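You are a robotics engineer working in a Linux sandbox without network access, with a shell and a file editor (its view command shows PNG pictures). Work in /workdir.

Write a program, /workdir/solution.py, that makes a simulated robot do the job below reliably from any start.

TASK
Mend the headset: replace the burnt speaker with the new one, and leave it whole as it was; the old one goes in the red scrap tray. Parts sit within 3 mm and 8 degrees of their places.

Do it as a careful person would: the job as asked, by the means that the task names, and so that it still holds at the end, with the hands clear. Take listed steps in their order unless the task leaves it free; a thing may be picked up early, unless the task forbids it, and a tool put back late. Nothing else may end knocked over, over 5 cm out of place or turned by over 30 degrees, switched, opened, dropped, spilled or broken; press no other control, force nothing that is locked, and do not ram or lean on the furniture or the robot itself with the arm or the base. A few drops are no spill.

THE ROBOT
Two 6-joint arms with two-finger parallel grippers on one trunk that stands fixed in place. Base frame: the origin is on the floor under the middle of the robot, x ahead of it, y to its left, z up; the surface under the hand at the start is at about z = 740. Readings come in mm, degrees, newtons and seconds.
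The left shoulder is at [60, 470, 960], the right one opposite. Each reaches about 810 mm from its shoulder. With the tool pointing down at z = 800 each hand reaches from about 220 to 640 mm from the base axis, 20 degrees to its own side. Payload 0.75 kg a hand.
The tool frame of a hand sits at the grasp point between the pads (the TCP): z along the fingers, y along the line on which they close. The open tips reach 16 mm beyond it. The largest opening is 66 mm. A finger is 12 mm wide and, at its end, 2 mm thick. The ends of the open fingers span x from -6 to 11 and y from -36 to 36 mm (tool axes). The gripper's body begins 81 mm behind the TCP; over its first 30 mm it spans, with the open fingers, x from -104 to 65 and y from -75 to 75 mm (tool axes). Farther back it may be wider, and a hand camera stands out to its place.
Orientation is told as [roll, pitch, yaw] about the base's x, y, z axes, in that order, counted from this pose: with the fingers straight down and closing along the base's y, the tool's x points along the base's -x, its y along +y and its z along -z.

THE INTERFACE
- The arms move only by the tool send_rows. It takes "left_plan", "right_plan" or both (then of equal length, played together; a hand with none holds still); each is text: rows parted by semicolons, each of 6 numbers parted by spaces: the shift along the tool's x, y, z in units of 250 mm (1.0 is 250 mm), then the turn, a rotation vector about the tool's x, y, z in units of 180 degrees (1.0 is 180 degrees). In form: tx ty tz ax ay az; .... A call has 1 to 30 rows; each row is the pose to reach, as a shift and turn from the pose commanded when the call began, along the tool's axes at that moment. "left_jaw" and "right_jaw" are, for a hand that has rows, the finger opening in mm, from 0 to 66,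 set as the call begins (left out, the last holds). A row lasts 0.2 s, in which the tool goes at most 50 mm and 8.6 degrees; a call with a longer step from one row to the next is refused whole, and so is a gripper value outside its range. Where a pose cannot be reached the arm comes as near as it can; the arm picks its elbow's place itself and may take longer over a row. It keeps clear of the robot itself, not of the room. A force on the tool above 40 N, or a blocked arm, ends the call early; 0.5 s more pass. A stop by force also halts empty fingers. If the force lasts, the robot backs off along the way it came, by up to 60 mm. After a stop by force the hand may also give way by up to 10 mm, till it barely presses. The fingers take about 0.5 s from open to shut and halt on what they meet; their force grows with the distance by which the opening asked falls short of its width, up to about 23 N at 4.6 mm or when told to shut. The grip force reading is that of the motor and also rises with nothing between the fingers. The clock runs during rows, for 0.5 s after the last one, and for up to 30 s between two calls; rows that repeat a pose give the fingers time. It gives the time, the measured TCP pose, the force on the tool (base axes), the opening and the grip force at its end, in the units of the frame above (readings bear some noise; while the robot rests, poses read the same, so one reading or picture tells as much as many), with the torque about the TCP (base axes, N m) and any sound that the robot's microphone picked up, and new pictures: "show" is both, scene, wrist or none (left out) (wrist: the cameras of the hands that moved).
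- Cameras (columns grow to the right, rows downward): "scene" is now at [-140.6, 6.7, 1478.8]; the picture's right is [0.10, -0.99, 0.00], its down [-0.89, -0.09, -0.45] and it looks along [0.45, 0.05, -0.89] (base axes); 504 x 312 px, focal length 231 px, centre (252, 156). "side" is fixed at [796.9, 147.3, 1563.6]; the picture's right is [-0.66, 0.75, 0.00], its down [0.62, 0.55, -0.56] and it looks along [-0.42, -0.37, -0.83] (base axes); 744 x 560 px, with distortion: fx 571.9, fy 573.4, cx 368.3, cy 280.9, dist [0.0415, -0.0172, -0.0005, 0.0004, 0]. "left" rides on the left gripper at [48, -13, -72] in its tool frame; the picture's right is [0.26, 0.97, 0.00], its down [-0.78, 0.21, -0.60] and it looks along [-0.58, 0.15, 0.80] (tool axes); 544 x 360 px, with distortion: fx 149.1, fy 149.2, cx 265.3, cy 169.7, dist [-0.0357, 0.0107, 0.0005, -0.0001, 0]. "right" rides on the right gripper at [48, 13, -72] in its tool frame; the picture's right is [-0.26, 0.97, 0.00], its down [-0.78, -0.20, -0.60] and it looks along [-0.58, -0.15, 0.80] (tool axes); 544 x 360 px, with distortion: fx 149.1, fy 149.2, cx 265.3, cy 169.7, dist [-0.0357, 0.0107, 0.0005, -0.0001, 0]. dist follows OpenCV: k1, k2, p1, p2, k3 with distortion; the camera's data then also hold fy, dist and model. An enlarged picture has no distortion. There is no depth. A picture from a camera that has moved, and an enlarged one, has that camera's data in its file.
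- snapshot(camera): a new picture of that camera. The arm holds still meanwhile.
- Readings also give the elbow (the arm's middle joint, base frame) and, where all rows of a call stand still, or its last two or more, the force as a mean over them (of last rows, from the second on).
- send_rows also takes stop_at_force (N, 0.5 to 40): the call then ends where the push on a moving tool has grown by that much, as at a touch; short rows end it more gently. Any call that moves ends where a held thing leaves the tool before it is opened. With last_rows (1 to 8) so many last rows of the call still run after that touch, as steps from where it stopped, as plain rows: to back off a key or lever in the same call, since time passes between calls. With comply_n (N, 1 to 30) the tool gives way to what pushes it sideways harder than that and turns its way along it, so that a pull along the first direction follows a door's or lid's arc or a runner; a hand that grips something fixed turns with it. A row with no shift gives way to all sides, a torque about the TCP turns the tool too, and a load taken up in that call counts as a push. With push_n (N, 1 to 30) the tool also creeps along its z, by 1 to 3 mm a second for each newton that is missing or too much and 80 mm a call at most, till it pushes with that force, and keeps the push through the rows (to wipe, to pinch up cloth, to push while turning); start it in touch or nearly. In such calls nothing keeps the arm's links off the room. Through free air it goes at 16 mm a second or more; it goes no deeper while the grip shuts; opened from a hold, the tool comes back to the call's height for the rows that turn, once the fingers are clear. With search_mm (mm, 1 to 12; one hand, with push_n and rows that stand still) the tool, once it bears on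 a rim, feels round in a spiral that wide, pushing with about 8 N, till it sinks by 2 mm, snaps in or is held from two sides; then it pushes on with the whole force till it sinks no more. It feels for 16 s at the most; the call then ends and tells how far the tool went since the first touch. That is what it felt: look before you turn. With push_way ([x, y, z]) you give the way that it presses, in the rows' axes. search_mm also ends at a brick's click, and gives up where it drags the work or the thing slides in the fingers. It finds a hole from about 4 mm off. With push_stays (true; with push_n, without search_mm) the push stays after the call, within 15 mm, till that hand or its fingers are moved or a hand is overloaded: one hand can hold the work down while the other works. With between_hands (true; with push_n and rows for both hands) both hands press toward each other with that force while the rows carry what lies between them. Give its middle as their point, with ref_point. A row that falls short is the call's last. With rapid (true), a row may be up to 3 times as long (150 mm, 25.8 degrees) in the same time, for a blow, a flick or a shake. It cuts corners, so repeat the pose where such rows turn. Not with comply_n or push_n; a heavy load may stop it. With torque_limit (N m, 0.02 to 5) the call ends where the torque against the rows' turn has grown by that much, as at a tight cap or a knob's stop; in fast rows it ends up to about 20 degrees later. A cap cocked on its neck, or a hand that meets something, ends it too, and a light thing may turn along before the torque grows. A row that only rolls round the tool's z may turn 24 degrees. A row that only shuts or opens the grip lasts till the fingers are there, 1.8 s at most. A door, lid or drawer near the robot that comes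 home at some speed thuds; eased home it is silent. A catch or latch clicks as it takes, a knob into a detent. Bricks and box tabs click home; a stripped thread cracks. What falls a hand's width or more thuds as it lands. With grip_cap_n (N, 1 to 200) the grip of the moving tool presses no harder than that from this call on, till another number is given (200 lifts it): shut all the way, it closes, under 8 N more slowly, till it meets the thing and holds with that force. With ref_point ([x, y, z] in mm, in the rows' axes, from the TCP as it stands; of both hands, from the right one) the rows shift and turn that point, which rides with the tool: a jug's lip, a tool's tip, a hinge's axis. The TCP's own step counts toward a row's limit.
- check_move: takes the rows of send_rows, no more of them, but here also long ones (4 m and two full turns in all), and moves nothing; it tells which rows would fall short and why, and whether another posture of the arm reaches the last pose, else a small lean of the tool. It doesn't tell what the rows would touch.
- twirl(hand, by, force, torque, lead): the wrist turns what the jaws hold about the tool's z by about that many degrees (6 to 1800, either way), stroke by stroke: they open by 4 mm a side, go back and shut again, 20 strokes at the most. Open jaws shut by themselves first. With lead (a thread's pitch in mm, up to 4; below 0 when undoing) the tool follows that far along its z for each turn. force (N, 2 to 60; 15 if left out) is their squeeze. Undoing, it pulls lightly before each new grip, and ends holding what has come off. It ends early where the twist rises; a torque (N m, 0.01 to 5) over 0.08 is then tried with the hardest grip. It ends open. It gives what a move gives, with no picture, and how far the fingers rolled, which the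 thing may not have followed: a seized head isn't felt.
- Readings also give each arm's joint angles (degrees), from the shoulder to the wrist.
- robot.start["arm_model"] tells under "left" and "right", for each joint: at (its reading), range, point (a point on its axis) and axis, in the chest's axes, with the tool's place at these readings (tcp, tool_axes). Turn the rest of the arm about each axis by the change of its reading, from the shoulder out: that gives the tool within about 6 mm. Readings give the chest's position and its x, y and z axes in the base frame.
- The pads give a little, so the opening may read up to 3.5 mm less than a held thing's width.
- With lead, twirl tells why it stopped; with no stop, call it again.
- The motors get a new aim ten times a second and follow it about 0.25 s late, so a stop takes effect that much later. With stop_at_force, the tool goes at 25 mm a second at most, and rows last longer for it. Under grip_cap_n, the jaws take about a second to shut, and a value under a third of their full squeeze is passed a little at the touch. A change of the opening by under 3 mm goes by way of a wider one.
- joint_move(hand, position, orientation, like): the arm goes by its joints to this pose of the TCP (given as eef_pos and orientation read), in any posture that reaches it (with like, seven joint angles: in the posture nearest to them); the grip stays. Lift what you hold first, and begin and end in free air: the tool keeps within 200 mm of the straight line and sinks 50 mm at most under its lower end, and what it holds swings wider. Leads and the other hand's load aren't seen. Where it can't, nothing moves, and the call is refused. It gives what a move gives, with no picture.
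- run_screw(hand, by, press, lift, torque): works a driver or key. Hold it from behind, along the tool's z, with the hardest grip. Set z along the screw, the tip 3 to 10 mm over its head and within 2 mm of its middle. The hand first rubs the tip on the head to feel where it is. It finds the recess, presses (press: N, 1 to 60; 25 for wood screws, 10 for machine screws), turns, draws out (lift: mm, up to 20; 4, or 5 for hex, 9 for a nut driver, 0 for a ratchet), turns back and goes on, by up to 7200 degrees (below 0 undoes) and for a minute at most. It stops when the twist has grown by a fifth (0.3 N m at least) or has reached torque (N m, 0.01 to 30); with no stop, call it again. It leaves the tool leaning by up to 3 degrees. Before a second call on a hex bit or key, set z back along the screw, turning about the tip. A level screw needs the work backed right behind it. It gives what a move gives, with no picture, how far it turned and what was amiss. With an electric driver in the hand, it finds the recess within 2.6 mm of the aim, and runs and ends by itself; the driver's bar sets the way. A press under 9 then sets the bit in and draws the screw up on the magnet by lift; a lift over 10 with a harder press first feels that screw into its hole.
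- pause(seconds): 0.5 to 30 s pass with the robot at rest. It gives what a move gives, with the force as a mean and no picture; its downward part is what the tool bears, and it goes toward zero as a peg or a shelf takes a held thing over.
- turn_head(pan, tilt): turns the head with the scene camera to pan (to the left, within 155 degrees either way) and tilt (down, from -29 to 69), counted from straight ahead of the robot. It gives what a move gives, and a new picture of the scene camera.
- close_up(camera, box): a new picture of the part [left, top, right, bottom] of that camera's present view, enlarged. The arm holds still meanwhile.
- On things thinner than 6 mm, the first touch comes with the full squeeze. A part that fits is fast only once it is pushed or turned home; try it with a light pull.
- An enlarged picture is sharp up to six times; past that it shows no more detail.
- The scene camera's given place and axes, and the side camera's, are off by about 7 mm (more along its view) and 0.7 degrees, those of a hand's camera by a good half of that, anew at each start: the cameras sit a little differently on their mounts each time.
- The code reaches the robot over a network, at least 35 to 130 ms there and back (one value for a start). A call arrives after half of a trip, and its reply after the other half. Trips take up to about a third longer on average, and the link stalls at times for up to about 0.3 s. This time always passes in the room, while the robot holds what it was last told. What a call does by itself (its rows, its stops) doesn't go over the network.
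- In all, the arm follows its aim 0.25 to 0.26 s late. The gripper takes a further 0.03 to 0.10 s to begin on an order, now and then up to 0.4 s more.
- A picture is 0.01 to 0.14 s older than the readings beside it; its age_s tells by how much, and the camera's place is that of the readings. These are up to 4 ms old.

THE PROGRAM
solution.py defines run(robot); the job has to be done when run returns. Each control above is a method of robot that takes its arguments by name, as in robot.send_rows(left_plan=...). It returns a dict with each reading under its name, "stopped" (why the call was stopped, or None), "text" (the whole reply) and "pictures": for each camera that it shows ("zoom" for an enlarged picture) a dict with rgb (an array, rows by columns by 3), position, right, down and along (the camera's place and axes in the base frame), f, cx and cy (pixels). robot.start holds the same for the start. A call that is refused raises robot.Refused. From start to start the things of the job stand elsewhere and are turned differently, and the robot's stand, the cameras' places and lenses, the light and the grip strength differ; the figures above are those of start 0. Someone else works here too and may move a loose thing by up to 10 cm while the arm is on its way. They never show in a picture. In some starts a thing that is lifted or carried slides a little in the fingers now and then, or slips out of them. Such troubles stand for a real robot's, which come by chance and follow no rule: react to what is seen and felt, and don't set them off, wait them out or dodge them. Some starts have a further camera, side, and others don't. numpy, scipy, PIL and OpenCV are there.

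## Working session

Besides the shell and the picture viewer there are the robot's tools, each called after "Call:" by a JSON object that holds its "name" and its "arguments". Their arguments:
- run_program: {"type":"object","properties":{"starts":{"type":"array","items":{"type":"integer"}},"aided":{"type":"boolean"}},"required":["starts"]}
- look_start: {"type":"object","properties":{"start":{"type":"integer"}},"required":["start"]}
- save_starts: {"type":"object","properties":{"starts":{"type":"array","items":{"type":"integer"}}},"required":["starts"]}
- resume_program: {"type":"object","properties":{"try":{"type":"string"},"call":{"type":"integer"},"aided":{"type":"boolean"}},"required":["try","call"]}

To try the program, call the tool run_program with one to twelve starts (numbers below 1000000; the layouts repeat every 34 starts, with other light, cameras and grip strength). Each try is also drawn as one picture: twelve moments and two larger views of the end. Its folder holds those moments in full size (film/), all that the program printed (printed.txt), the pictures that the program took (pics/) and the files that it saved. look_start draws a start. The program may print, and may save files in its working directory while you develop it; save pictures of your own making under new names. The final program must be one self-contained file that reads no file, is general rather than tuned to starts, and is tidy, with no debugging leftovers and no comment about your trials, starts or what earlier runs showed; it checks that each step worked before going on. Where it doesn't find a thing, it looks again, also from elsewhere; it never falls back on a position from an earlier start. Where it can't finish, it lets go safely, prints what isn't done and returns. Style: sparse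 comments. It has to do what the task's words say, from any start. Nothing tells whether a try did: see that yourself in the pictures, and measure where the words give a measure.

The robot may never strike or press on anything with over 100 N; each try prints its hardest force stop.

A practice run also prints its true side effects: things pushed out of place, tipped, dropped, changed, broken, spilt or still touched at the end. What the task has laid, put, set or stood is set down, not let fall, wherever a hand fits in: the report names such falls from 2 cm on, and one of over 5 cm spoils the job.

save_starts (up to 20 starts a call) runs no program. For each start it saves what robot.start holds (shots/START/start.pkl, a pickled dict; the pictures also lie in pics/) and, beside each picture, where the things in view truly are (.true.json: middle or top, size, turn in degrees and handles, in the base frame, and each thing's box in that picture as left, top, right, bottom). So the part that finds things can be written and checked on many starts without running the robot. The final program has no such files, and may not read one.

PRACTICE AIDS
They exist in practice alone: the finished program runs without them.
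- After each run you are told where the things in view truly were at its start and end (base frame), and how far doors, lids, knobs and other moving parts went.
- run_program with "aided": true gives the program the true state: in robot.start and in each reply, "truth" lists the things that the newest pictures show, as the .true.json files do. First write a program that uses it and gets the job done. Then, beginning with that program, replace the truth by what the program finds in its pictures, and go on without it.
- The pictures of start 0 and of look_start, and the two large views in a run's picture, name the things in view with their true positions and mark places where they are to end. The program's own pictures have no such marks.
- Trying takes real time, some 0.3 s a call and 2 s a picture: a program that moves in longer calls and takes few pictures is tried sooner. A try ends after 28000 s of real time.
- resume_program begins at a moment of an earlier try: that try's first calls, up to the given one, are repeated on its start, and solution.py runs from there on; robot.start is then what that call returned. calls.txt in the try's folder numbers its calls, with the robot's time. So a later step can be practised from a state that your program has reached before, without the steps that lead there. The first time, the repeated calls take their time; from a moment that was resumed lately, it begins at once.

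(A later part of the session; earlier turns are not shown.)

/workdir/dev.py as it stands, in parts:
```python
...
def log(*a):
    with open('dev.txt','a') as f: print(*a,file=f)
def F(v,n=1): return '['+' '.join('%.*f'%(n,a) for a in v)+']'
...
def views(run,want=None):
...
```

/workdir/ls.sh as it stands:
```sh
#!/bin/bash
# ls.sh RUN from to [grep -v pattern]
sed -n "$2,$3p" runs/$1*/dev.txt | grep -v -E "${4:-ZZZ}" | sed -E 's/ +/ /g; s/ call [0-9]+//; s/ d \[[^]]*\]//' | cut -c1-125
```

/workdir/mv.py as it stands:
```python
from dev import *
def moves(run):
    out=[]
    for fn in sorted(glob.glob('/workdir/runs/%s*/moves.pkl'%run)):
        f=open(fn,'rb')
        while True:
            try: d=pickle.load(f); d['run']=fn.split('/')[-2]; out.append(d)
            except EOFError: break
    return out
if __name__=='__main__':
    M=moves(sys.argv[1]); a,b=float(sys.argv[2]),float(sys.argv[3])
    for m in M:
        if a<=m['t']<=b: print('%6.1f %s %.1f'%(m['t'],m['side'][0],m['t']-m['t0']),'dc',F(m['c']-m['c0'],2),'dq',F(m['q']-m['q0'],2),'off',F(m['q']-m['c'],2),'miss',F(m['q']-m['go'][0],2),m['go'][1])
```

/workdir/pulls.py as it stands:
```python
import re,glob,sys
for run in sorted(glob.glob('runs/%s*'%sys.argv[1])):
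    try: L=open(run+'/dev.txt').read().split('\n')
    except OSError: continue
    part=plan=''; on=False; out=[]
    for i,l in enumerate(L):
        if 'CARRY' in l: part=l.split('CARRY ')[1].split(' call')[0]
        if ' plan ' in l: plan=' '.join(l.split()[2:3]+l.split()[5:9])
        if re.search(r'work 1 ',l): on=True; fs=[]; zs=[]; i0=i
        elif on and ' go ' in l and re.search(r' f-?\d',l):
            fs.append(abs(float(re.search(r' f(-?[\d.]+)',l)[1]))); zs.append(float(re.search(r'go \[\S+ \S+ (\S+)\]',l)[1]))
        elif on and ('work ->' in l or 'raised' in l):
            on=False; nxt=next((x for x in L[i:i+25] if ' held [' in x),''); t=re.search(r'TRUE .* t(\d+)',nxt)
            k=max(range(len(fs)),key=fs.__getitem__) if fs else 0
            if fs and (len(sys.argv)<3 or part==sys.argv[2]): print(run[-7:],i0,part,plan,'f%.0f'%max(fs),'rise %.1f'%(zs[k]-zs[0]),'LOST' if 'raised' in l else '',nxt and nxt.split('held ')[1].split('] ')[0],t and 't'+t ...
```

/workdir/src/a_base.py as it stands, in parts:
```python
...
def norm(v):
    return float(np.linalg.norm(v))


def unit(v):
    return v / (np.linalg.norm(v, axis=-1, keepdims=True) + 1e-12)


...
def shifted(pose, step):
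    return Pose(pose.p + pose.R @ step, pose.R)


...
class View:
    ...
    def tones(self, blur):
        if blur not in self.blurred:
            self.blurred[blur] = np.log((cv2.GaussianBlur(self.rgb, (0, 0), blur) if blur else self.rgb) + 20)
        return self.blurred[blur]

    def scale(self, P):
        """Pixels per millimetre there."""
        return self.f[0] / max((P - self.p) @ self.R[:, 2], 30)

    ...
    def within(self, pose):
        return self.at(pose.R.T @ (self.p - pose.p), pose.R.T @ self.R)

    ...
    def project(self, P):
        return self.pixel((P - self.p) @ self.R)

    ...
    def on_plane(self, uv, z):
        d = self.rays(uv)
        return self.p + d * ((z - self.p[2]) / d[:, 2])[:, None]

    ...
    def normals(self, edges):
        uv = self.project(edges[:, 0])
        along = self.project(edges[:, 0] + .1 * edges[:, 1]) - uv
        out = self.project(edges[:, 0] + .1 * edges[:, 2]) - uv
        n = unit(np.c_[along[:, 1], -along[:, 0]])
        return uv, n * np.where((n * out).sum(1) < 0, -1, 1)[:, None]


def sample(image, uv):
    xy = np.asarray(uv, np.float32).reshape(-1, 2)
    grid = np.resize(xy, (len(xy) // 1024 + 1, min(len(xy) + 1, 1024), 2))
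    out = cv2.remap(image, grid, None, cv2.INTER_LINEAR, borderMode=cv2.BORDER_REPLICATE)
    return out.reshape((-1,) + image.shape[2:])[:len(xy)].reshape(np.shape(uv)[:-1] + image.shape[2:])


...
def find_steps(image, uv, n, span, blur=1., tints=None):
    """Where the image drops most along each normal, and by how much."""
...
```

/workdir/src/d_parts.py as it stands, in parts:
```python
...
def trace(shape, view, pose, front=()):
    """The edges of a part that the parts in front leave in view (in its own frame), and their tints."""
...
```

View /workdir/pics/m1.png

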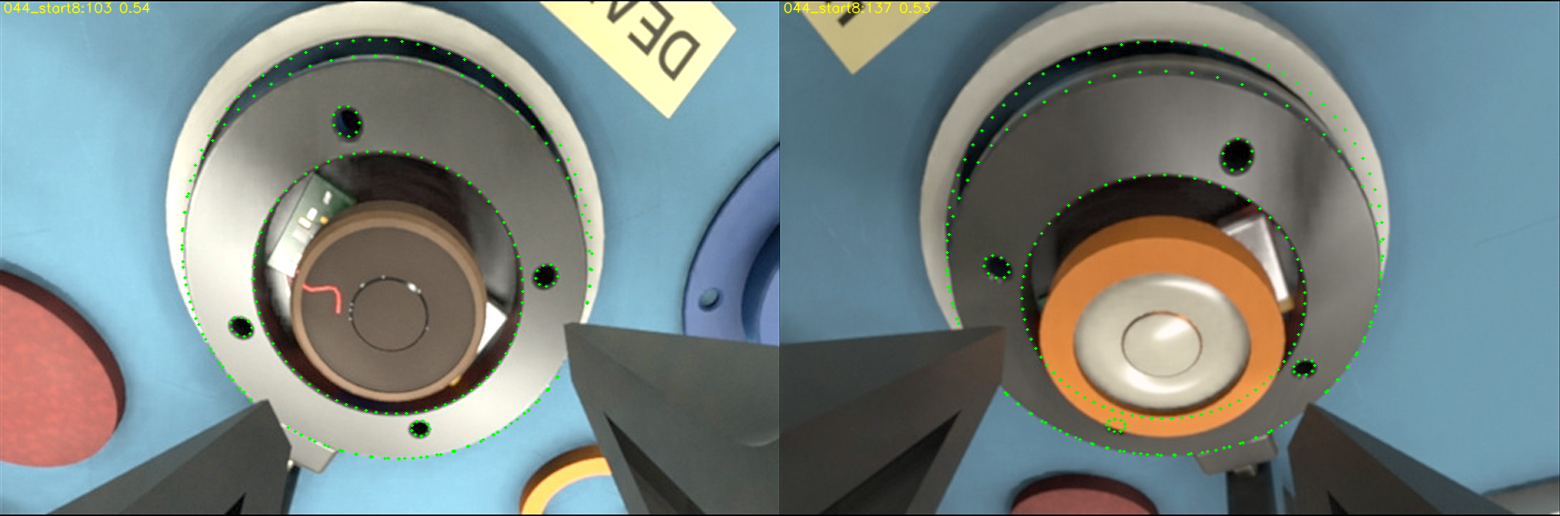

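```bash
cd /workdir && cat > an20.py <<'E'
from dev import *
from S import *
core=[Circles(2.25,-.3,CORNERS),Circles(27.6,-.1)]
prof=[];rad=[];rin=[]
for r in ('044_start2','044_start8','044_start11','044_start12'):
    for d in views(r,lambda d:d['tag']=='zoom' and any(f[0]=='CUP' for f in d['fits']) and not any(f[0].startswith('PLATE') for f in d['fits'])):
        v=d['view']; cup=[f for f in d['fits'] if f[0]=='CUP'][0][1]
        front=[(eval(f[0]),f[1]) for f in d['fits'] if f[0] in('SPEAKER','GASKET')]
        pose,q=fit(core+[Circles(41.1,.1)],v,cup,NARROW*2,front)
        sp=[f[1].p[2] for f in d['fits'] if f[0]=='SPEAKER']
        loc=v.within(pose); near=SPOKES[(SPOKES@unit(loc.p*(1,1,0)))>.8]
        zs=np.arange(2,-9,.25)*1. if 0 else np.arange(2,-9,-.25)
        g=np.log(sample(v.rgb,loc.project(near[:,None]*41.1+zs[None,:,None]*UP)).mean(-1)+20)
        prof.append(np.abs(np.diff(g,axis=1)).mean(0))
        print(r[-7:],d['k'],'q%.2f'%q,'dz %.1f'%(pose.p[2]-cup.p[2]),'cam r %.0f'%norm(loc.p[:2]),'vs speaker',F(pose.p[2]-np.array(sp)), F(zs[np.argsort(-prof[-1])[:3]]-.12))
print(F(np.mean(prof,0)*100,0))
E
python3 an20.py | tail -n 40 | awk 'NR%2==0'
```

```text
_start8 119 q0.70 dz -0.0 cam r 45 vs speaker [-29.6] [-7.9 -4.9 -6.6]
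_start8 121 q0.69 dz 0.3 cam r 47 vs speaker [-8.6] [-8.1 -8.4 -7.9]
_start8 123 q0.72 dz 0.2 cam r 47 vs speaker [0.9] [-7.6 -5.1 -7.1]
_start8 134 q0.59 dz 0.5 cam r 65 vs speaker [] [-7.1 -6.9 -7.4]
_start8 136 q0.67 dz -0.2 cam r 67 vs speaker [] [-7.9 -7.6 -7.4]
start11 125 q0.72 dz 0.1 cam r 53 vs speaker [] [-5.9 -5.4 -5.6]
start11 141 q0.59 dz -0.1 cam r 57 vs speaker [-22.6] [-6.4 -6.9 -7.1]
start11 143 q0.66 dz 0.1 cam r 57 vs speaker [-10.2] [-6.1 -5.9 -6.4]
start11 145 q0.64 dz 1.1 cam r 58 vs speaker [0.9] [-5.9 -5.6 -5.4]
start11 150 q0.66 dz 0.3 cam r 57 vs speaker [] [-6.9 -5.9 -7.1]
start11 152 q0.71 dz -0.1 cam r 55 vs speaker [] [-6.1 -5.6 -5.9]
start12 123 q0.73 dz 0.1 cam r 58 vs speaker [] [-6.4 -6.6 -6.9]
start12 138 q0.63 dz -0.2 cam r 64 vs speaker [-28.2] [0.4 0.1 0.6]
start12 140 q0.59 dz -0.0 cam r 67 vs speaker [-10.0] [-8.1 -7.9 -7.6]
start12 142 q0.55 dz -0.0 cam r 68 vs speaker [-0.6] [0.1 0.4 -0.1]
start12 148 q0.64 dz 0.4 cam r 62 vs speaker [] [-6.4 -6.6 -6.1]
start12 150 q0.66 dz 0.6 cam r 61 vs speaker [] [-5.6 -5.4 -5.1]
start12 152 q0.64 dz 0.5 cam r 61 vs speaker [] [-6.4 -6.1 -6.6]
start12 154 q0.69 dz -0.3 cam r 62 vs speaker [] [-6.9 -7.1 -6.6]
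[2 3 2 2 2 2 2 3 3 3 3 3 3 3 3 3 3 3 3 3 3 3 3 3 4 4 4 5 5 5 5 5 6 6 6 6 6 7 6 6 5 5 4]
```

```bash
cd /workdir && python3 pulls.py 044 pin | cut -c1-170 | head -30
```

```text
_start0 162 pin right yaw 50 lean 23 f10 rise 11.3  [4.6 0.0 2.0 t7
_start0 322 pin left yaw -50 lean 24 f19 rise 14.6  [3.7 0.3 3.3 t23
start11 174 pin left yaw -110 lean 21 f7 rise 4.7 LOST  None
start11 296 pin left yaw -110 lean 28 f20 rise 13.6  [0.3 -0.5 2.5 t8
start11 411 pin left yaw -50 lean 20 f7 rise 11.6  [0.9 -0.2 4.0 t7
start11 503 pin left yaw -120 lean 27 f8 rise 9.2  [6.1 -0.1 1.6 t2
start11 831 pin left yaw -50 lean 23 f9 rise 10.3  [5.1 -0.1 1.4 t10
start12 157 pin left yaw -110 lean 23 f8 rise 9.2  [0.3 -0.0 4.9 t1
start12 273 pin left yaw -40 lean 28 f6 rise 9.8  [2.1 0.1 5.0 t7
start12 689 pin left yaw -120 lean 11 f8 rise 9.0  [2.6 0.0 2.7 t2
start12 814 pin left yaw -50 lean 19 f17 rise 9.1  [5.9 0.1 2.2 t20
_start2 161 pin left yaw -120 lean 19 f11 rise 9.5  [-0.0 -0.1 4.1 t2
_start2 296 pin left yaw -50 lean 24 f7 rise 8.2  [0.9 -0.0 3.4 t8
_start2 430 pin left yaw -120 lean 12 f9 rise 9.9  [3.8 -0.0 3.3 t1
_start2 517 pin left yaw -50 lean 15 f18 rise 9.5   None
_start2 569 pin left yaw -50 lean 19 f11 rise 6.4  [5.8 0.1 0.8 t6
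_start5 161 pin left yaw -119 lean 23 f11 rise 11.7  [2.0 -0.2 2.9 t1
_start5 370 pin left yaw -50 lean 20 f7 rise 11.9  [1.5 -0.1 3.9 t8
_start5 530 pin left yaw -130 lean 15 f7 rise 10.4  [4.8 -0.1 2.1 t1
_start5 642 pin left yaw -50 lean 19 f6 rise 3.8 LOST  None
_start5 682 pin left yaw -50 lean 11 f12 rise 6.8  [3.2 -0.1 3.0 t14
_start8 175 pin left yaw -120 lean 21 f8 rise 10.9  [1.6 -0.0 3.7 t1
_start8 343 pin left yaw -50 lean 20 f8 rise 9.4  [0.7 -0.0 2.9 t6
_start8 435 pin right yaw 60 lean 25 f6 rise 9.0  [0.4 0.5 3.6 t4
_start8 566 pin left yaw -50 lean 20 f12 rise 6.6  [5.6 0.1 0.9 t10
```

```bash
cd /workdir && cat > an20.py <<'E'
from dev import *
from S import *
holes=[Circles(2.25,-.3,CORNERS)]
rows=[]
for r in ('044_start2','044_start8','044_start11','044_start12'):
    for d in views(r,lambda d:d['tag']=='zoom' and any(f[0]=='CUP' for f in d['fits']) and any(f[0]=='SPEAKER' for f in d['fits'])):
        v=d['view']; cup=[f for f in d['fits'] if f[0]=='CUP'][0][1]; sp=[f for f in d['fits'] if f[0]=='SPEAKER'][0][1]
        T=min((t for t in d['truth'] if 'speaker' in t[0]),key=lambda t:norm(t[1]-sp.p))
        if sp.p[2]-cup.p[2]>3: continue
        front=[(SPEAKER,sp)]
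        ph,q=fit(holes,v,cup,vec(1.5,1.5,2.5,.3,.3,1),front)
        out=[]
        for r0 in (27.6,41.1):
            e,t=trace([Circles(r0,0)],v,ph,front); loc=v.within(ph); uv,n=loc.normals(e)
            seen,drop=find_steps(v.tones(0),uv,n,1.5*v.scale(ph.p),1,t)
            P=loc.on_plane(seen,0); rr=np.hypot(*P[:,:2].T); side=(unit(P*(1,1,0))@unit(loc.p*(1,1,0)))
            out.append(F([np.median(rr[(drop>.08)&m]) if ((drop>.08)&m).any() else 0 for m in (side>.5,abs(side)<=.5,side<-.5)]))
        print(r[-7:],d['k'],'q%.2f'%q,'holes-cup %.1f'%(ph.p[2]-cup.p[2]),'holes-speaker',F(ph.p-sp.p),'spk bias',F(sp.p-T[1]),*out)
E
python3 an20.py
```

```text
_start2 88 q0.81 holes-cup -0.3 holes-speaker [-0.0 -0.6 -0.5] spk bias [-0.9 -1.5 2.6] [27.8 27.9 27.7] [41.0 41.1 40.9]
_start2 101 q0.68 holes-cup -0.7 holes-speaker [-0.3 -0.4 -2.1] spk bias [-0.9 -1.4 2.8] [27.7 28.2 26.5] [41.5 41.5 41.1]
_start2 102 q0.81 holes-cup -0.4 holes-speaker [-0.3 -0.5 -1.4] spk bias [-1.0 -1.5 2.4] [27.7 28.1 26.8] [41.0 41.5 40.3]
_start8 103 q0.81 holes-cup -0.5 holes-speaker [-0.1 -0.5 0.1] spk bias [-1.9 -1.0 2.9] [27.9 27.7 27.7] [41.7 41.1 41.1]
_start8 122 q0.74 holes-cup 0.0 holes-speaker [-0.4 0.3 -0.6] spk bias [-1.0 -1.8 2.9] [27.8 28.0 27.6] [41.3 41.0 40.8]
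_start8 123 q0.78 holes-cup -0.3 holes-speaker [-0.4 0.2 0.5] spk bias [-1.1 -1.3 2.6] [27.9 27.8 27.6] [41.3 41.0 40.9]
start11 130 q0.97 holes-cup -0.9 holes-speaker [-0.1 0.3 -0.7] spk bias [-1.2 -1.1 2.2] [28.0 28.1 28.1] [41.5 41.3 41.2]
start11 144 q0.88 holes-cup -0.2 holes-speaker [-0.4 0.0 -0.8] spk bias [-1.2 -1.3 1.9] [27.6 28.2 26.5] [41.5 41.3 41.0]
start11 145 q1.00 holes-cup -0.4 holes-speaker [-0.2 -0.1 -0.5] spk bias [-1.1 -1.4 2.0] [27.8 28.1 27.7] [41.4 41.2 41.1]
start12 130 q0.88 holes-cup -0.8 holes-speaker [-0.1 -0.5 -0.7] spk bias [-1.8 -1.3 2.7] [27.9 28.0 28.0] [40.9 41.2 41.2]
start12 141 q0.91 holes-cup -0.2 holes-speaker [-0.3 0.2 -1.3] spk bias [-1.5 -1.1 2.1] [27.7 28.2 26.4] [40.9 41.4 40.7]
start12 142 q0.67 holes-cup 0.1 holes-speaker [-0.4 0.2 -0.5] spk bias [-1.7 -1.0 1.9] [27.9 27.9 26.8] [41.0 41.1 40.8]
```

```bash
cd /workdir && ./ls.sh 044_start12 815 829 | cut -c1-90; python3 mv.py 044_start12 $(sed -n 815p runs/044_start12/dev.txt | awk '{print $1, $1+11}') | sed -E 's/dc.*off/off/' | cut -c1-130;  ./ls.sh 044_start11 297 312 | cut -c1-90
```

```text
 403.1 work 1 20
 403.9 l go [25.0 -25.7 777.3] miss [0.0 0.4 -0.4] f-1.0 F[2 -2 -4]
 404.7 l go [25.0 -25.7 778.7] miss [-0.1 0.1 -1.8] f-1.4 F[2 -4 -3]
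 405.5 l go [25.0 -25.7 778.7] miss [-0.1 -0.1 -1.2] f-3.2 F[0 -1 -4]
 406.4 l go [25.0 -25.7 779.3] miss [-0.2 -0.3 -0.8] f-4.4 F[1 -2 -4]
 407.2 l go [25.0 -25.7 780.3] miss [-0.2 -0.7 -0.4] f-5.2 F[2 -4 -6]
 408.0 l go [25.0 -25.7 781.7] miss [-0.2 -0.8 -1.5] f-5.6 F[1 -2 -7]
 408.8 l go [25.0 -25.7 782.0] miss [-0.2 -0.8 -1.2] f-7.1 F[1 -0 -8]
 409.6 l go [25.0 -25.7 782.6] miss [-0.3 -1.1 -1.4] f-8.3 F[2 -2 -7]
 410.4 l go [25.0 -25.7 783.0] miss [0.1 -1.3 -1.2] f-9.7 F[3 -4 -8]
 411.2 l go [25.0 -25.7 783.6] miss [0.0 -1.6 -1.2] f-11.0 F[-1 -2 -9]
 412.0 l go [25.0 -25.7 784.2] miss [0.6 -1.8 -1.0] f-12.1 F[1 -2 -8]
 412.8 l go [25.0 -25.7 785.0] miss [0.7 -2.2 -1.4] f-13.1 F[1 -2 -10]
 413.6 l go [25.0 -25.7 785.4] miss [0.5 -2.4 -1.3] f-14.5 F[2 -3 -9]
 414.4 l go [25.0 -25.7 785.9] miss [0.9 -2.8 -1.3] f-15.8 F[2 -4 -9]
 403.9 l 0.8 off [-0.02 2.58 0.17 0.02 0.46 0.01] miss [-0.03 0.18 -0.35 0.03 0.47 -0.00] -1.0
 404.7 l 0.8 off [-0.00 2.67 0.10 0.02 0.32 -0.02] miss [-0.01 0.22 -0.08 0.02 -0.04 -0.04] -1.3852219782899056
 405.5 l 0.8 off [0.02 2.89 0.54 -0.02 0.45 0.11] miss [0.02 0.20 -0.17 -0.02 0.08 0.10] -3.1930435811771076
 406.4 l 0.9 off [0.08 2.96 0.40 -0.14 0.43 0.17] miss [0.07 0.11 -0.04 -0.15 -0.06 0.15] -4.403075118971515
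 407.2 l 0.8 off [0.23 3.04 0.84 -0.32 0.30 0.43] miss [0.11 0.08 -0.05 -0.21 -0.10 0.32] -5.232062843192239
 408.0 l 0.8 off [0.23 3.21 0.87 -0.27 0.22 0.30] miss [0.10 0.19 -0.05 -0.16 -0.23 0.18] -5.649803535469687
 408.8 l 0.8 off [0.07 3.35 1.04 0.32 0.34 -0.15] miss [-0.05 0.14 -0.01 0.42 -0.25 -0.27] -7.141643604331307
 409.6 l 0.8 off [-0.04 3.58 1.04 0.15 0.52 -0.04] miss [0.08 0.21 -0.12 0.00 -0.19 0.04] -8.340978566580361
 410.4 l 0.8 off [0.23 3.71 0.91 -0.14 0.39 0.22] miss [0.10 0.16 0.02 -0.17 -0.46 0.20] -9.715550863953922
 411.2 l 0.8 off [0.24 3.90 1.33 -0.21 0.54 0.20] miss [0.12 0.18 -0.05 -0.12 -0.43 0.08] -10.955838370904416
 412.0 l 0.8 off [0.17 4.09 1.35 0.09 0.59 -0.09] miss [0.04 0.22 -0.13 0.06 -0.50 -0.11] -12.14849056900755
 412.8 l 0.8 off [0.15 4.26 1.07 0.18 0.53 -0.06] miss [0.03 0.26 -0.11 0.15 -0.66 -0.08] -13.124180798893576
 413.6 l 0.8 off [0.08 4.44 1.18 0.20 0.68 -0.04] miss [0.08 0.26 -0.12 0.04 -0.64 -0.05] -14.512749705188185
 182.8 work 1 20
 183.7 l go [23.9 24.1 775.1] miss [0.0 -0.0 -1.8] f-1.0 F[3 -4 -3]
 184.4 l go [23.9 24.1 775.1] miss [-0.3 0.1 -0.7] f-2.8 F[2 -3 -3]
 185.2 l go [23.9 24.1 776.2] miss [0.2 -0.5 -0.2] f-3.5 F[2 -2 -4]
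 186.0 l go [23.9 24.1 777.8] miss [0.2 -0.5 -1.4] f-3.7 F[1 -3 -4]
 186.8 l go [23.9 24.1 778.2] miss [0.3 -0.3 -0.7] f-5.1 F[4 -3 -6]
 187.6 l go [23.9 24.1 779.3] miss [0.2 -0.7 -0.7] f-5.8 F[3 -2 -6]
 188.4 l go [23.9 24.1 780.4] miss [0.1 -0.6 -0.8] f-6.5 F[4 -4 -7]
 189.2 l go [23.9 24.1 781.4] miss [-0.0 -0.5 -0.6] f-7.3 F[2 -3 -8]
 189.9 l go [23.9 24.1 782.6] miss [0.1 -0.7 -0.8] f-7.9 F[4 -4 -7]
 190.7 l go [23.9 24.1 783.6] miss [0.2 -0.7 -1.5] f-8.7 F[6 -6 -8]
 191.5 l go [23.9 24.1 783.9] miss [0.2 -0.7 -1.6] f-10.2 F[6 -6 -9]
 192.3 l go [23.9 24.1 784.1] miss [0.1 -0.7 -1.3] f-11.8 F[4 -4 -9]
 193.1 l go [23.9 24.1 784.6] miss [0.3 -0.8 -1.3] f-13.1 F[2 -2 -9]
 193.9 l go [23.9 24.1 785.1] miss [0.3 -1.0 -1.7] f-14.4 F[5 -4 -9]
 194.7 l go [23.9 24.1 785.2] miss [0.3 -1.2 -1.4] f-16.1 F[2 -2 -9]
```

```bash
cd /workdir && cat ins.py; python3 ins.py 044 | cut -c1-150 | head -70
```

```text
"""ins.py RUN: pin insertion attempts"""
from dev import *
import re
def nums(s): return np.array([float(x) for x in re.findall(r'-?\d+\.?\d*',s)])
for run in sorted(glob.glob('runs/%s*'%sys.argv[1])):
    if not os.path.exists(run+'/views.pkl'): continue
    V={d['k']:d for d in views(run,lambda d:any(f[0]=='HELD_PIN' for f in d['fits']) and d['fits'][-1][0]!='HELD_PIN')}
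    L=open(run+'/dev.txt').read().split('\n'); last=None; pend=None; at=[]
    def off(k):
        d=V[k]; h=max([f for f in d['fits'] if f[0]=='HELD_PIN'],key=lambda f:f[2]); g=[f for f in d['fits'] if f[0]!='HELD_PIN'][-1]
        tip=S.shifted(h[1],-15.4*S.UP).p
        holes=[S.shifted(g[1],x).p for x in (S.RACK_HOLES if g[0]=='RACK_TOP' else S.CORNERS-3.45*S.UP)]
        o=min((tip-x for x in holes),key=S.norm); f=S.unit(-d['pose'].R[:,0]*[1,1,0]); A=np.array([f,np.cross(S.UP,f),S.UP])
        tr=min([t for t in d['truth'] or [] if 'pin' in t[0]],key=lambda t:S.norm(t[1]-tip),default=None)
        return A@o,A,g[0][:4],tr,d['pose'].p,S.angle_between(h[1].R[:,2],g[1].R[:,2])
    for l in L:
        m=re.search(r'zoom #(\d+)',l)
        if m and 'headzoom' not in l:
            k=int(m[1])
            if pend is not None and k in V:
                o,A,_,tr,_,tilt=off(k); print(pend,'after',F(o),'tilt %.0f'%tilt,tr and F(tr[1],0))
            elif pend: print(pend)
            pend=None; last=k; at=[]
        if 'glide' in l: at.append(nums(l.split(' at ')[1]))
        if 'lowered' in l and last in V and at:
            o,A,kind,tr,p,tilt=off(last); path=[o+A@(a-p) for a in at]
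            near=next((x for x in path if x[2]<.5),path[-1])
            pend='%s #%d %s before %s contact %s short %4.1f'%(run[-7:],last,kind,F(o),F(near[:2]),nums(l.split('short')[1])[0])
_start0 #28 RACK before [-1.0 0.2 1.8] contact [-0.8 -0.4] short  6.9 after [2.4 -0.4 -3.9] tilt 8 [134 57 769]
_start0 #33 RACK before [-0.5 -0.3 3.2] contact [-0.4 -0.4] short  0.4 after [1.1 -0.1 -10.2] tilt 2 [134 57 763]
_start0 #50 RACK before [-0.4 -0.3 3.0] contact [-0.9 -0.1] short  9.9 after [0.1 -0.4 -1.0] tilt 3 [132 178 772]
_start0 #57 RACK before [0.1 -0.8 3.1] contact [0.3 -0.8] short  8.9 after [1.6 -0.4 -2.0] tilt 1 [133 177 771]
_start0 #62 RACK before [-0.7 -0.4 3.9] contact [-0.8 -0.3] short 10.4 after [0.0 -0.7 -2.6] tilt 16 [132 178 772]
_start0 #71 RACK before [6.3 1.3 0.2] contact [6.1 1.4] short  1.2 after [-5.7 0.1 -9.3] tilt 18 [135 176 763]
_start0 #77 RACK before [-0.2 -0.1 3.7] contact [-1.1 -0.4] short  8.2 after [2.2 -0.7 -2.5] tilt 1 [132 179 771]
_start0 #88 RACK before [2.1 0.3 4.6] contact [1.2 0.3] short  8.2 after [2.7 -0.5 -2.5] tilt 1 [132 179 771]
_start0 #95 RACK before [-0.7 0.3 2.8] contact [-0.9 -0.4] short  9.4 after [4.1 -0.3 -1.0] tilt 1 [130 181 772]
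start11 #46 RACK before [0.3 -0.6 3.0] contact [-0.5 -0.9] short  2.1 after [1.6 -0.5 -8.6] tilt 1 [134 136 764]
start11 #56 RACK before [0.2 -0.1 1.9] contact [0.3 -0.3] short  1.7 after [6.3 -0.2 -10.2] tilt 15 [134 176 762]
start11 #71 RACK before [-0.7 0.8 1.7] contact [-0.4 0.6] short  1.3 after [4.6 -0.1 -10.0] tilt 12 [134 57 763]
start11 #82 RACK before [-1.3 0.2 0.8] contact [-0.2 0.1] short  1.0 after [3.8 -0.4 -10.0] tilt 11 [134 57 763]
start11 #87 RACK before [-0.8 0.0 3.0] contact [-0.6 -0.3] short  1.1 after [3.5 -0.2 -9.9] tilt 11 [134 57 762]
start11 #94 RACK before [0.4 0.3 2.7] contact [-0.4 0.0] short  1.5 after [4.9 0.1 -10.0] tilt 13 [134 56 763]
start11 #101 RACK before [-0.9 -0.1 2.4] contact [-1.2 -0.1] short  1.4 after [3.0 0.2 -9.9] tilt 10 [134 57 763]
start11 #115 RACK before [-0.5 0.1 3.0] contact [-1.6 0.3] short  1.2 after [0.8 0.2 -10.1] tilt 2 [134 97 763]
start12 #26 RACK before [0.5 -0.2 2.9] contact [0.1 -0.1] short  0.8 after [2.7 0.3 -10.3] tilt 8 [134 97 763]
start12 #36 RACK before [-0.3 0.2 3.4] contact [-0.6 0.3] short  0.8 after [-3.7 -0.2 -12.0] tilt 21 [134 57 762]
start12 #46 RACK before [-1.4 0.0 4.1] contact [-3.4 -0.1] short  3.5 after [-3.0 -0.4 -6.9] tilt 1 [131 59 768]
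start12 #66 RACK before [0.3 0.1 3.6] contact [0.3 0.2] short  8.9 after [0.2 -0.0 -1.4] tilt 3 [135 56 770]
start12 #77 RACK before [-0.5 -1.3 2.0] contact [-0.1 -0.9] short  9.4 after [-0.2 -0.6 -1.4] tilt 1 [134 56 770]
start12 #87 RACK before [-1.1 -0.0 3.2] contact [-1.9 -0.9] short  1.5 after [4.0 -0.1 -8.7] tilt 15 [134 57 763]
start12 #101 RACK before [-0.2 -0.0 3.0] contact [-0.4 0.1] short  0.7 after [2.2 0.3 -9.6] tilt 9 [134 177 763]
start12 #114 RACK before [-0.5 -0.1 2.5] contact [-0.8 -0.4] short  1.1 after [-0.2 -0.4 -9.1] tilt 4 [135 136 763]
start12 #171 PLAT before [-0.7 -0.6 3.6] contact [-0.5 -1.2] short  5.8 after [1.7 -0.3 -4.6] tilt 7 [24 24 777]
start12 #180 PLAT before [-0.4 0.6 2.9] contact [-0.3 -0.4] short  4.5 after [1.0 -0.1 -6.4] tilt 1 [-22 24 774]
start12 #193 PLAT before [0.4 -0.0 3.5] contact [-1.0 0.1] short  5.4 after [-0.9 -0.5 -5.3] tilt 2 [-23 -22 775]
start12 #202 PLAT before [-0.4 -0.2 4.1] contact [-0.1 0.3] short  5.0 after [5.7 0.4 -5.9] tilt 16 [24 -23 775]
_start2 #24 RACK before [-0.6 0.4 2.6] contact [0.1 -0.3] short  1.1 after [3.5 0.1 -9.9] tilt 10 [134 137 762]
_start2 #29 RACK before [0.3 0.4 3.4] contact [-0.4 -0.5] short  0.7 after [-0.1 -0.2 -10.1] tilt 0 [134 137 763]
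_start2 #45 RACK before [0.3 0.4 2.6] contact [0.1 0.3] short  1.1 after [-1.3 -0.4 -8.6] tilt 1 [134 57 763]
_start2 #57 RACK before [-0.2 -0.1 2.8] contact [0.1 -0.3] short  0.5 after [2.4 -0.1 -8.7] tilt 13 [134 177 763]
_start2 #72 RACK before [0.2 0.4 3.6] contact [-0.6 -0.1] short  2.1 after [3.9 0.2 -9.6] tilt 10 [134 97 763]
_start2 #145 PLAT before [-0.9 -0.5 4.1] contact [-0.3 0.2] short  5.1 after [-1.5 -0.2 -5.4] tilt 3 [25 24 775]
_start2 #156 PLAT before [-0.6 0.1 2.8] contact [-0.9 -0.2] short  5.3 after [-0.4 -0.4 -5.5] tilt 0 [-22 25 775]
_start2 #171 PLAT before [0.2 0.1 3.1] contact [-0.9 0.3] short  1.4
_start2 #181 PLAT before [-0.6 0.1 2.2] contact [-0.4 -0.0] short  5.5 after [2.5 0.5 -4.9] tilt 8 [24 -23 776]
_start5 #24 RACK before [0.2 0.7 2.8] contact [-0.5 0.4] short  1.4 after [4.9 0.5 -9.9] tilt 12 [134 57 762]
_start5 #31 RACK before [-0.1 1.0 3.0] contact [-0.3 0.1] short  1.4 after [4.8 0.7 -10.1] tilt 12 [134 57 762]
_start5 #38 RACK before [-0.6 0.7 1.8] contact [-0.7 -0.1] short  1.2 after [1.6 -0.0 -10.1] tilt 1 [134 57 763]
_start5 #50 RACK before [0.4 0.1 3.7] contact [-0.5 -1.1] short  1.1 after [3.5 -0.4 -11.3] tilt 1 [134 97 763]
_start5 #56 RACK before [0.7 0.6 3.7] contact [0.0 -0.8] short  0.7 after [3.3 -0.0 -11.1] tilt 1 [135 97 762]
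_start5 #72 RACK before [0.5 -0.1 3.3] contact [-0.5 -1.3] short  0.6 after [2.1 -0.2 -11.5] tilt 2 [134 177 763]
_start5 #91 RACK before [-0.6 0.5 3.0] contact [-0.7 -0.4] short  0.7 after [4.5 0.3 -10.0] tilt 14 [134 137 762]
_start5 #96 RACK before [0.2 0.4 2.8] contact [-0.6 -0.2] short  1.0 after [4.6 0.3 -9.6] tilt 13 [135 137 762]
_start5 #101 RACK before [-0.2 0.3 3.4] contact [-0.8 -0.6] short  1.4 after [3.9 0.1 -9.5] tilt 12 [134 137 762]
_start5 #106 RACK before [0.1 0.1 3.1] contact [0.2 -0.7] short  1.7 after [3.1 0.0 -9.7] tilt 10 [134 137 762]
_start5 #113 RACK before [-0.4 0.3 3.2] contact [-0.5 -0.7] short  1.6 after [3.3 -0.0 -9.5] tilt 12 [134 137 762]
_start5 #122 RACK before [0.8 0.6 1.9] contact [0.3 -0.1] short  1.2 after [3.7 0.0 -9.8] tilt 9 [135 137 763]
_start5 #129 RACK before [-1.8 0.2 3.1] contact [-1.9 -0.6] short  1.1 after [3.1 -0.0 -9.7] tilt 11 [134 137 762]
_start8 #26 RACK before [0.3 -0.6 2.7] contact [0.2 0.0] short  1.5 after [3.8 -0.5 -10.1] tilt 7 [134 137 762]
_start8 #35 RACK before [0.0 -0.3 2.5] contact [-0.3 0.2] short  1.4 after [3.3 0.1 -10.8] tilt 7 [134 137 762]
_start8 #47 RACK before [0.9 -0.5 2.2] contact [-0.3 -0.4] short  1.5 after [2.9 -0.0 -10.5] tilt 2 [134 177 763]
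_start8 #64 RACK before [-1.2 -0.8 3.3] contact [0.2 -0.7] short  1.6 after [0.2 -0.3 -9.8] tilt 1 [134 57 763]
_start8 #79 RACK before [0.6 -0.6 3.0] contact [0.0 0.1] short 10.6 after [2.6 -0.0 -1.0] tilt 3 [135 95 771]
_start8 #86 RACK before [0.6 -0.4 3.6] contact [-0.4 -0.1] short  1.5 after [2.0 0.3 -9.8] tilt 3 [134 96 763]
```

```bash
cd /workdir && cat > an21.py <<'E'
from dev import *
from S import *
import collections
R=collections.defaultdict(list)
for r in sorted(glob.glob('runs/04[34]*')):
    if not os.path.exists(r+'/views.pkl'): continue
    for d in views(r,lambda d:any(f[0] in('SPEAKER','PAD') and f[2]>.6 for f in d['fits'])):
        v=d['view']; f=max((f for f in d['fits'] if f[0] in('SPEAKER','PAD')),key=lambda f:f[2]); pose=f[1]
        T=min(d['truth'] or [],key=lambda t:norm(t[1]-pose.p),default=None)
        if not T or norm(T[1]-pose.p)>12: continue
        top=sample(v.rgb,v.project(SPOKES*(20 if f[0]=='SPEAKER' else 44)*.72@pose.R.T+shifted(pose,UP*6).p))
        R[T[0],d['tag']].append(np.median(top[:,0]))
for k,v in R.items(): print(k,len(v),F(np.percentile(v,[0,10,50,90,100]),0))
E
python3 an21.py
```

```text
('new speaker', 'head') 9 [157 205 222 266 266]
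('black ear pad', 'zoom') 17 [31 34 40 47 71]
('burnt speaker', 'zoom') 17 [73 80 94 116 132]
('new speaker', 'zoom') 33 [165 196 244 266 278]
('red scrap tray', 'zoom') 1 [83 83 83 83 83]
```

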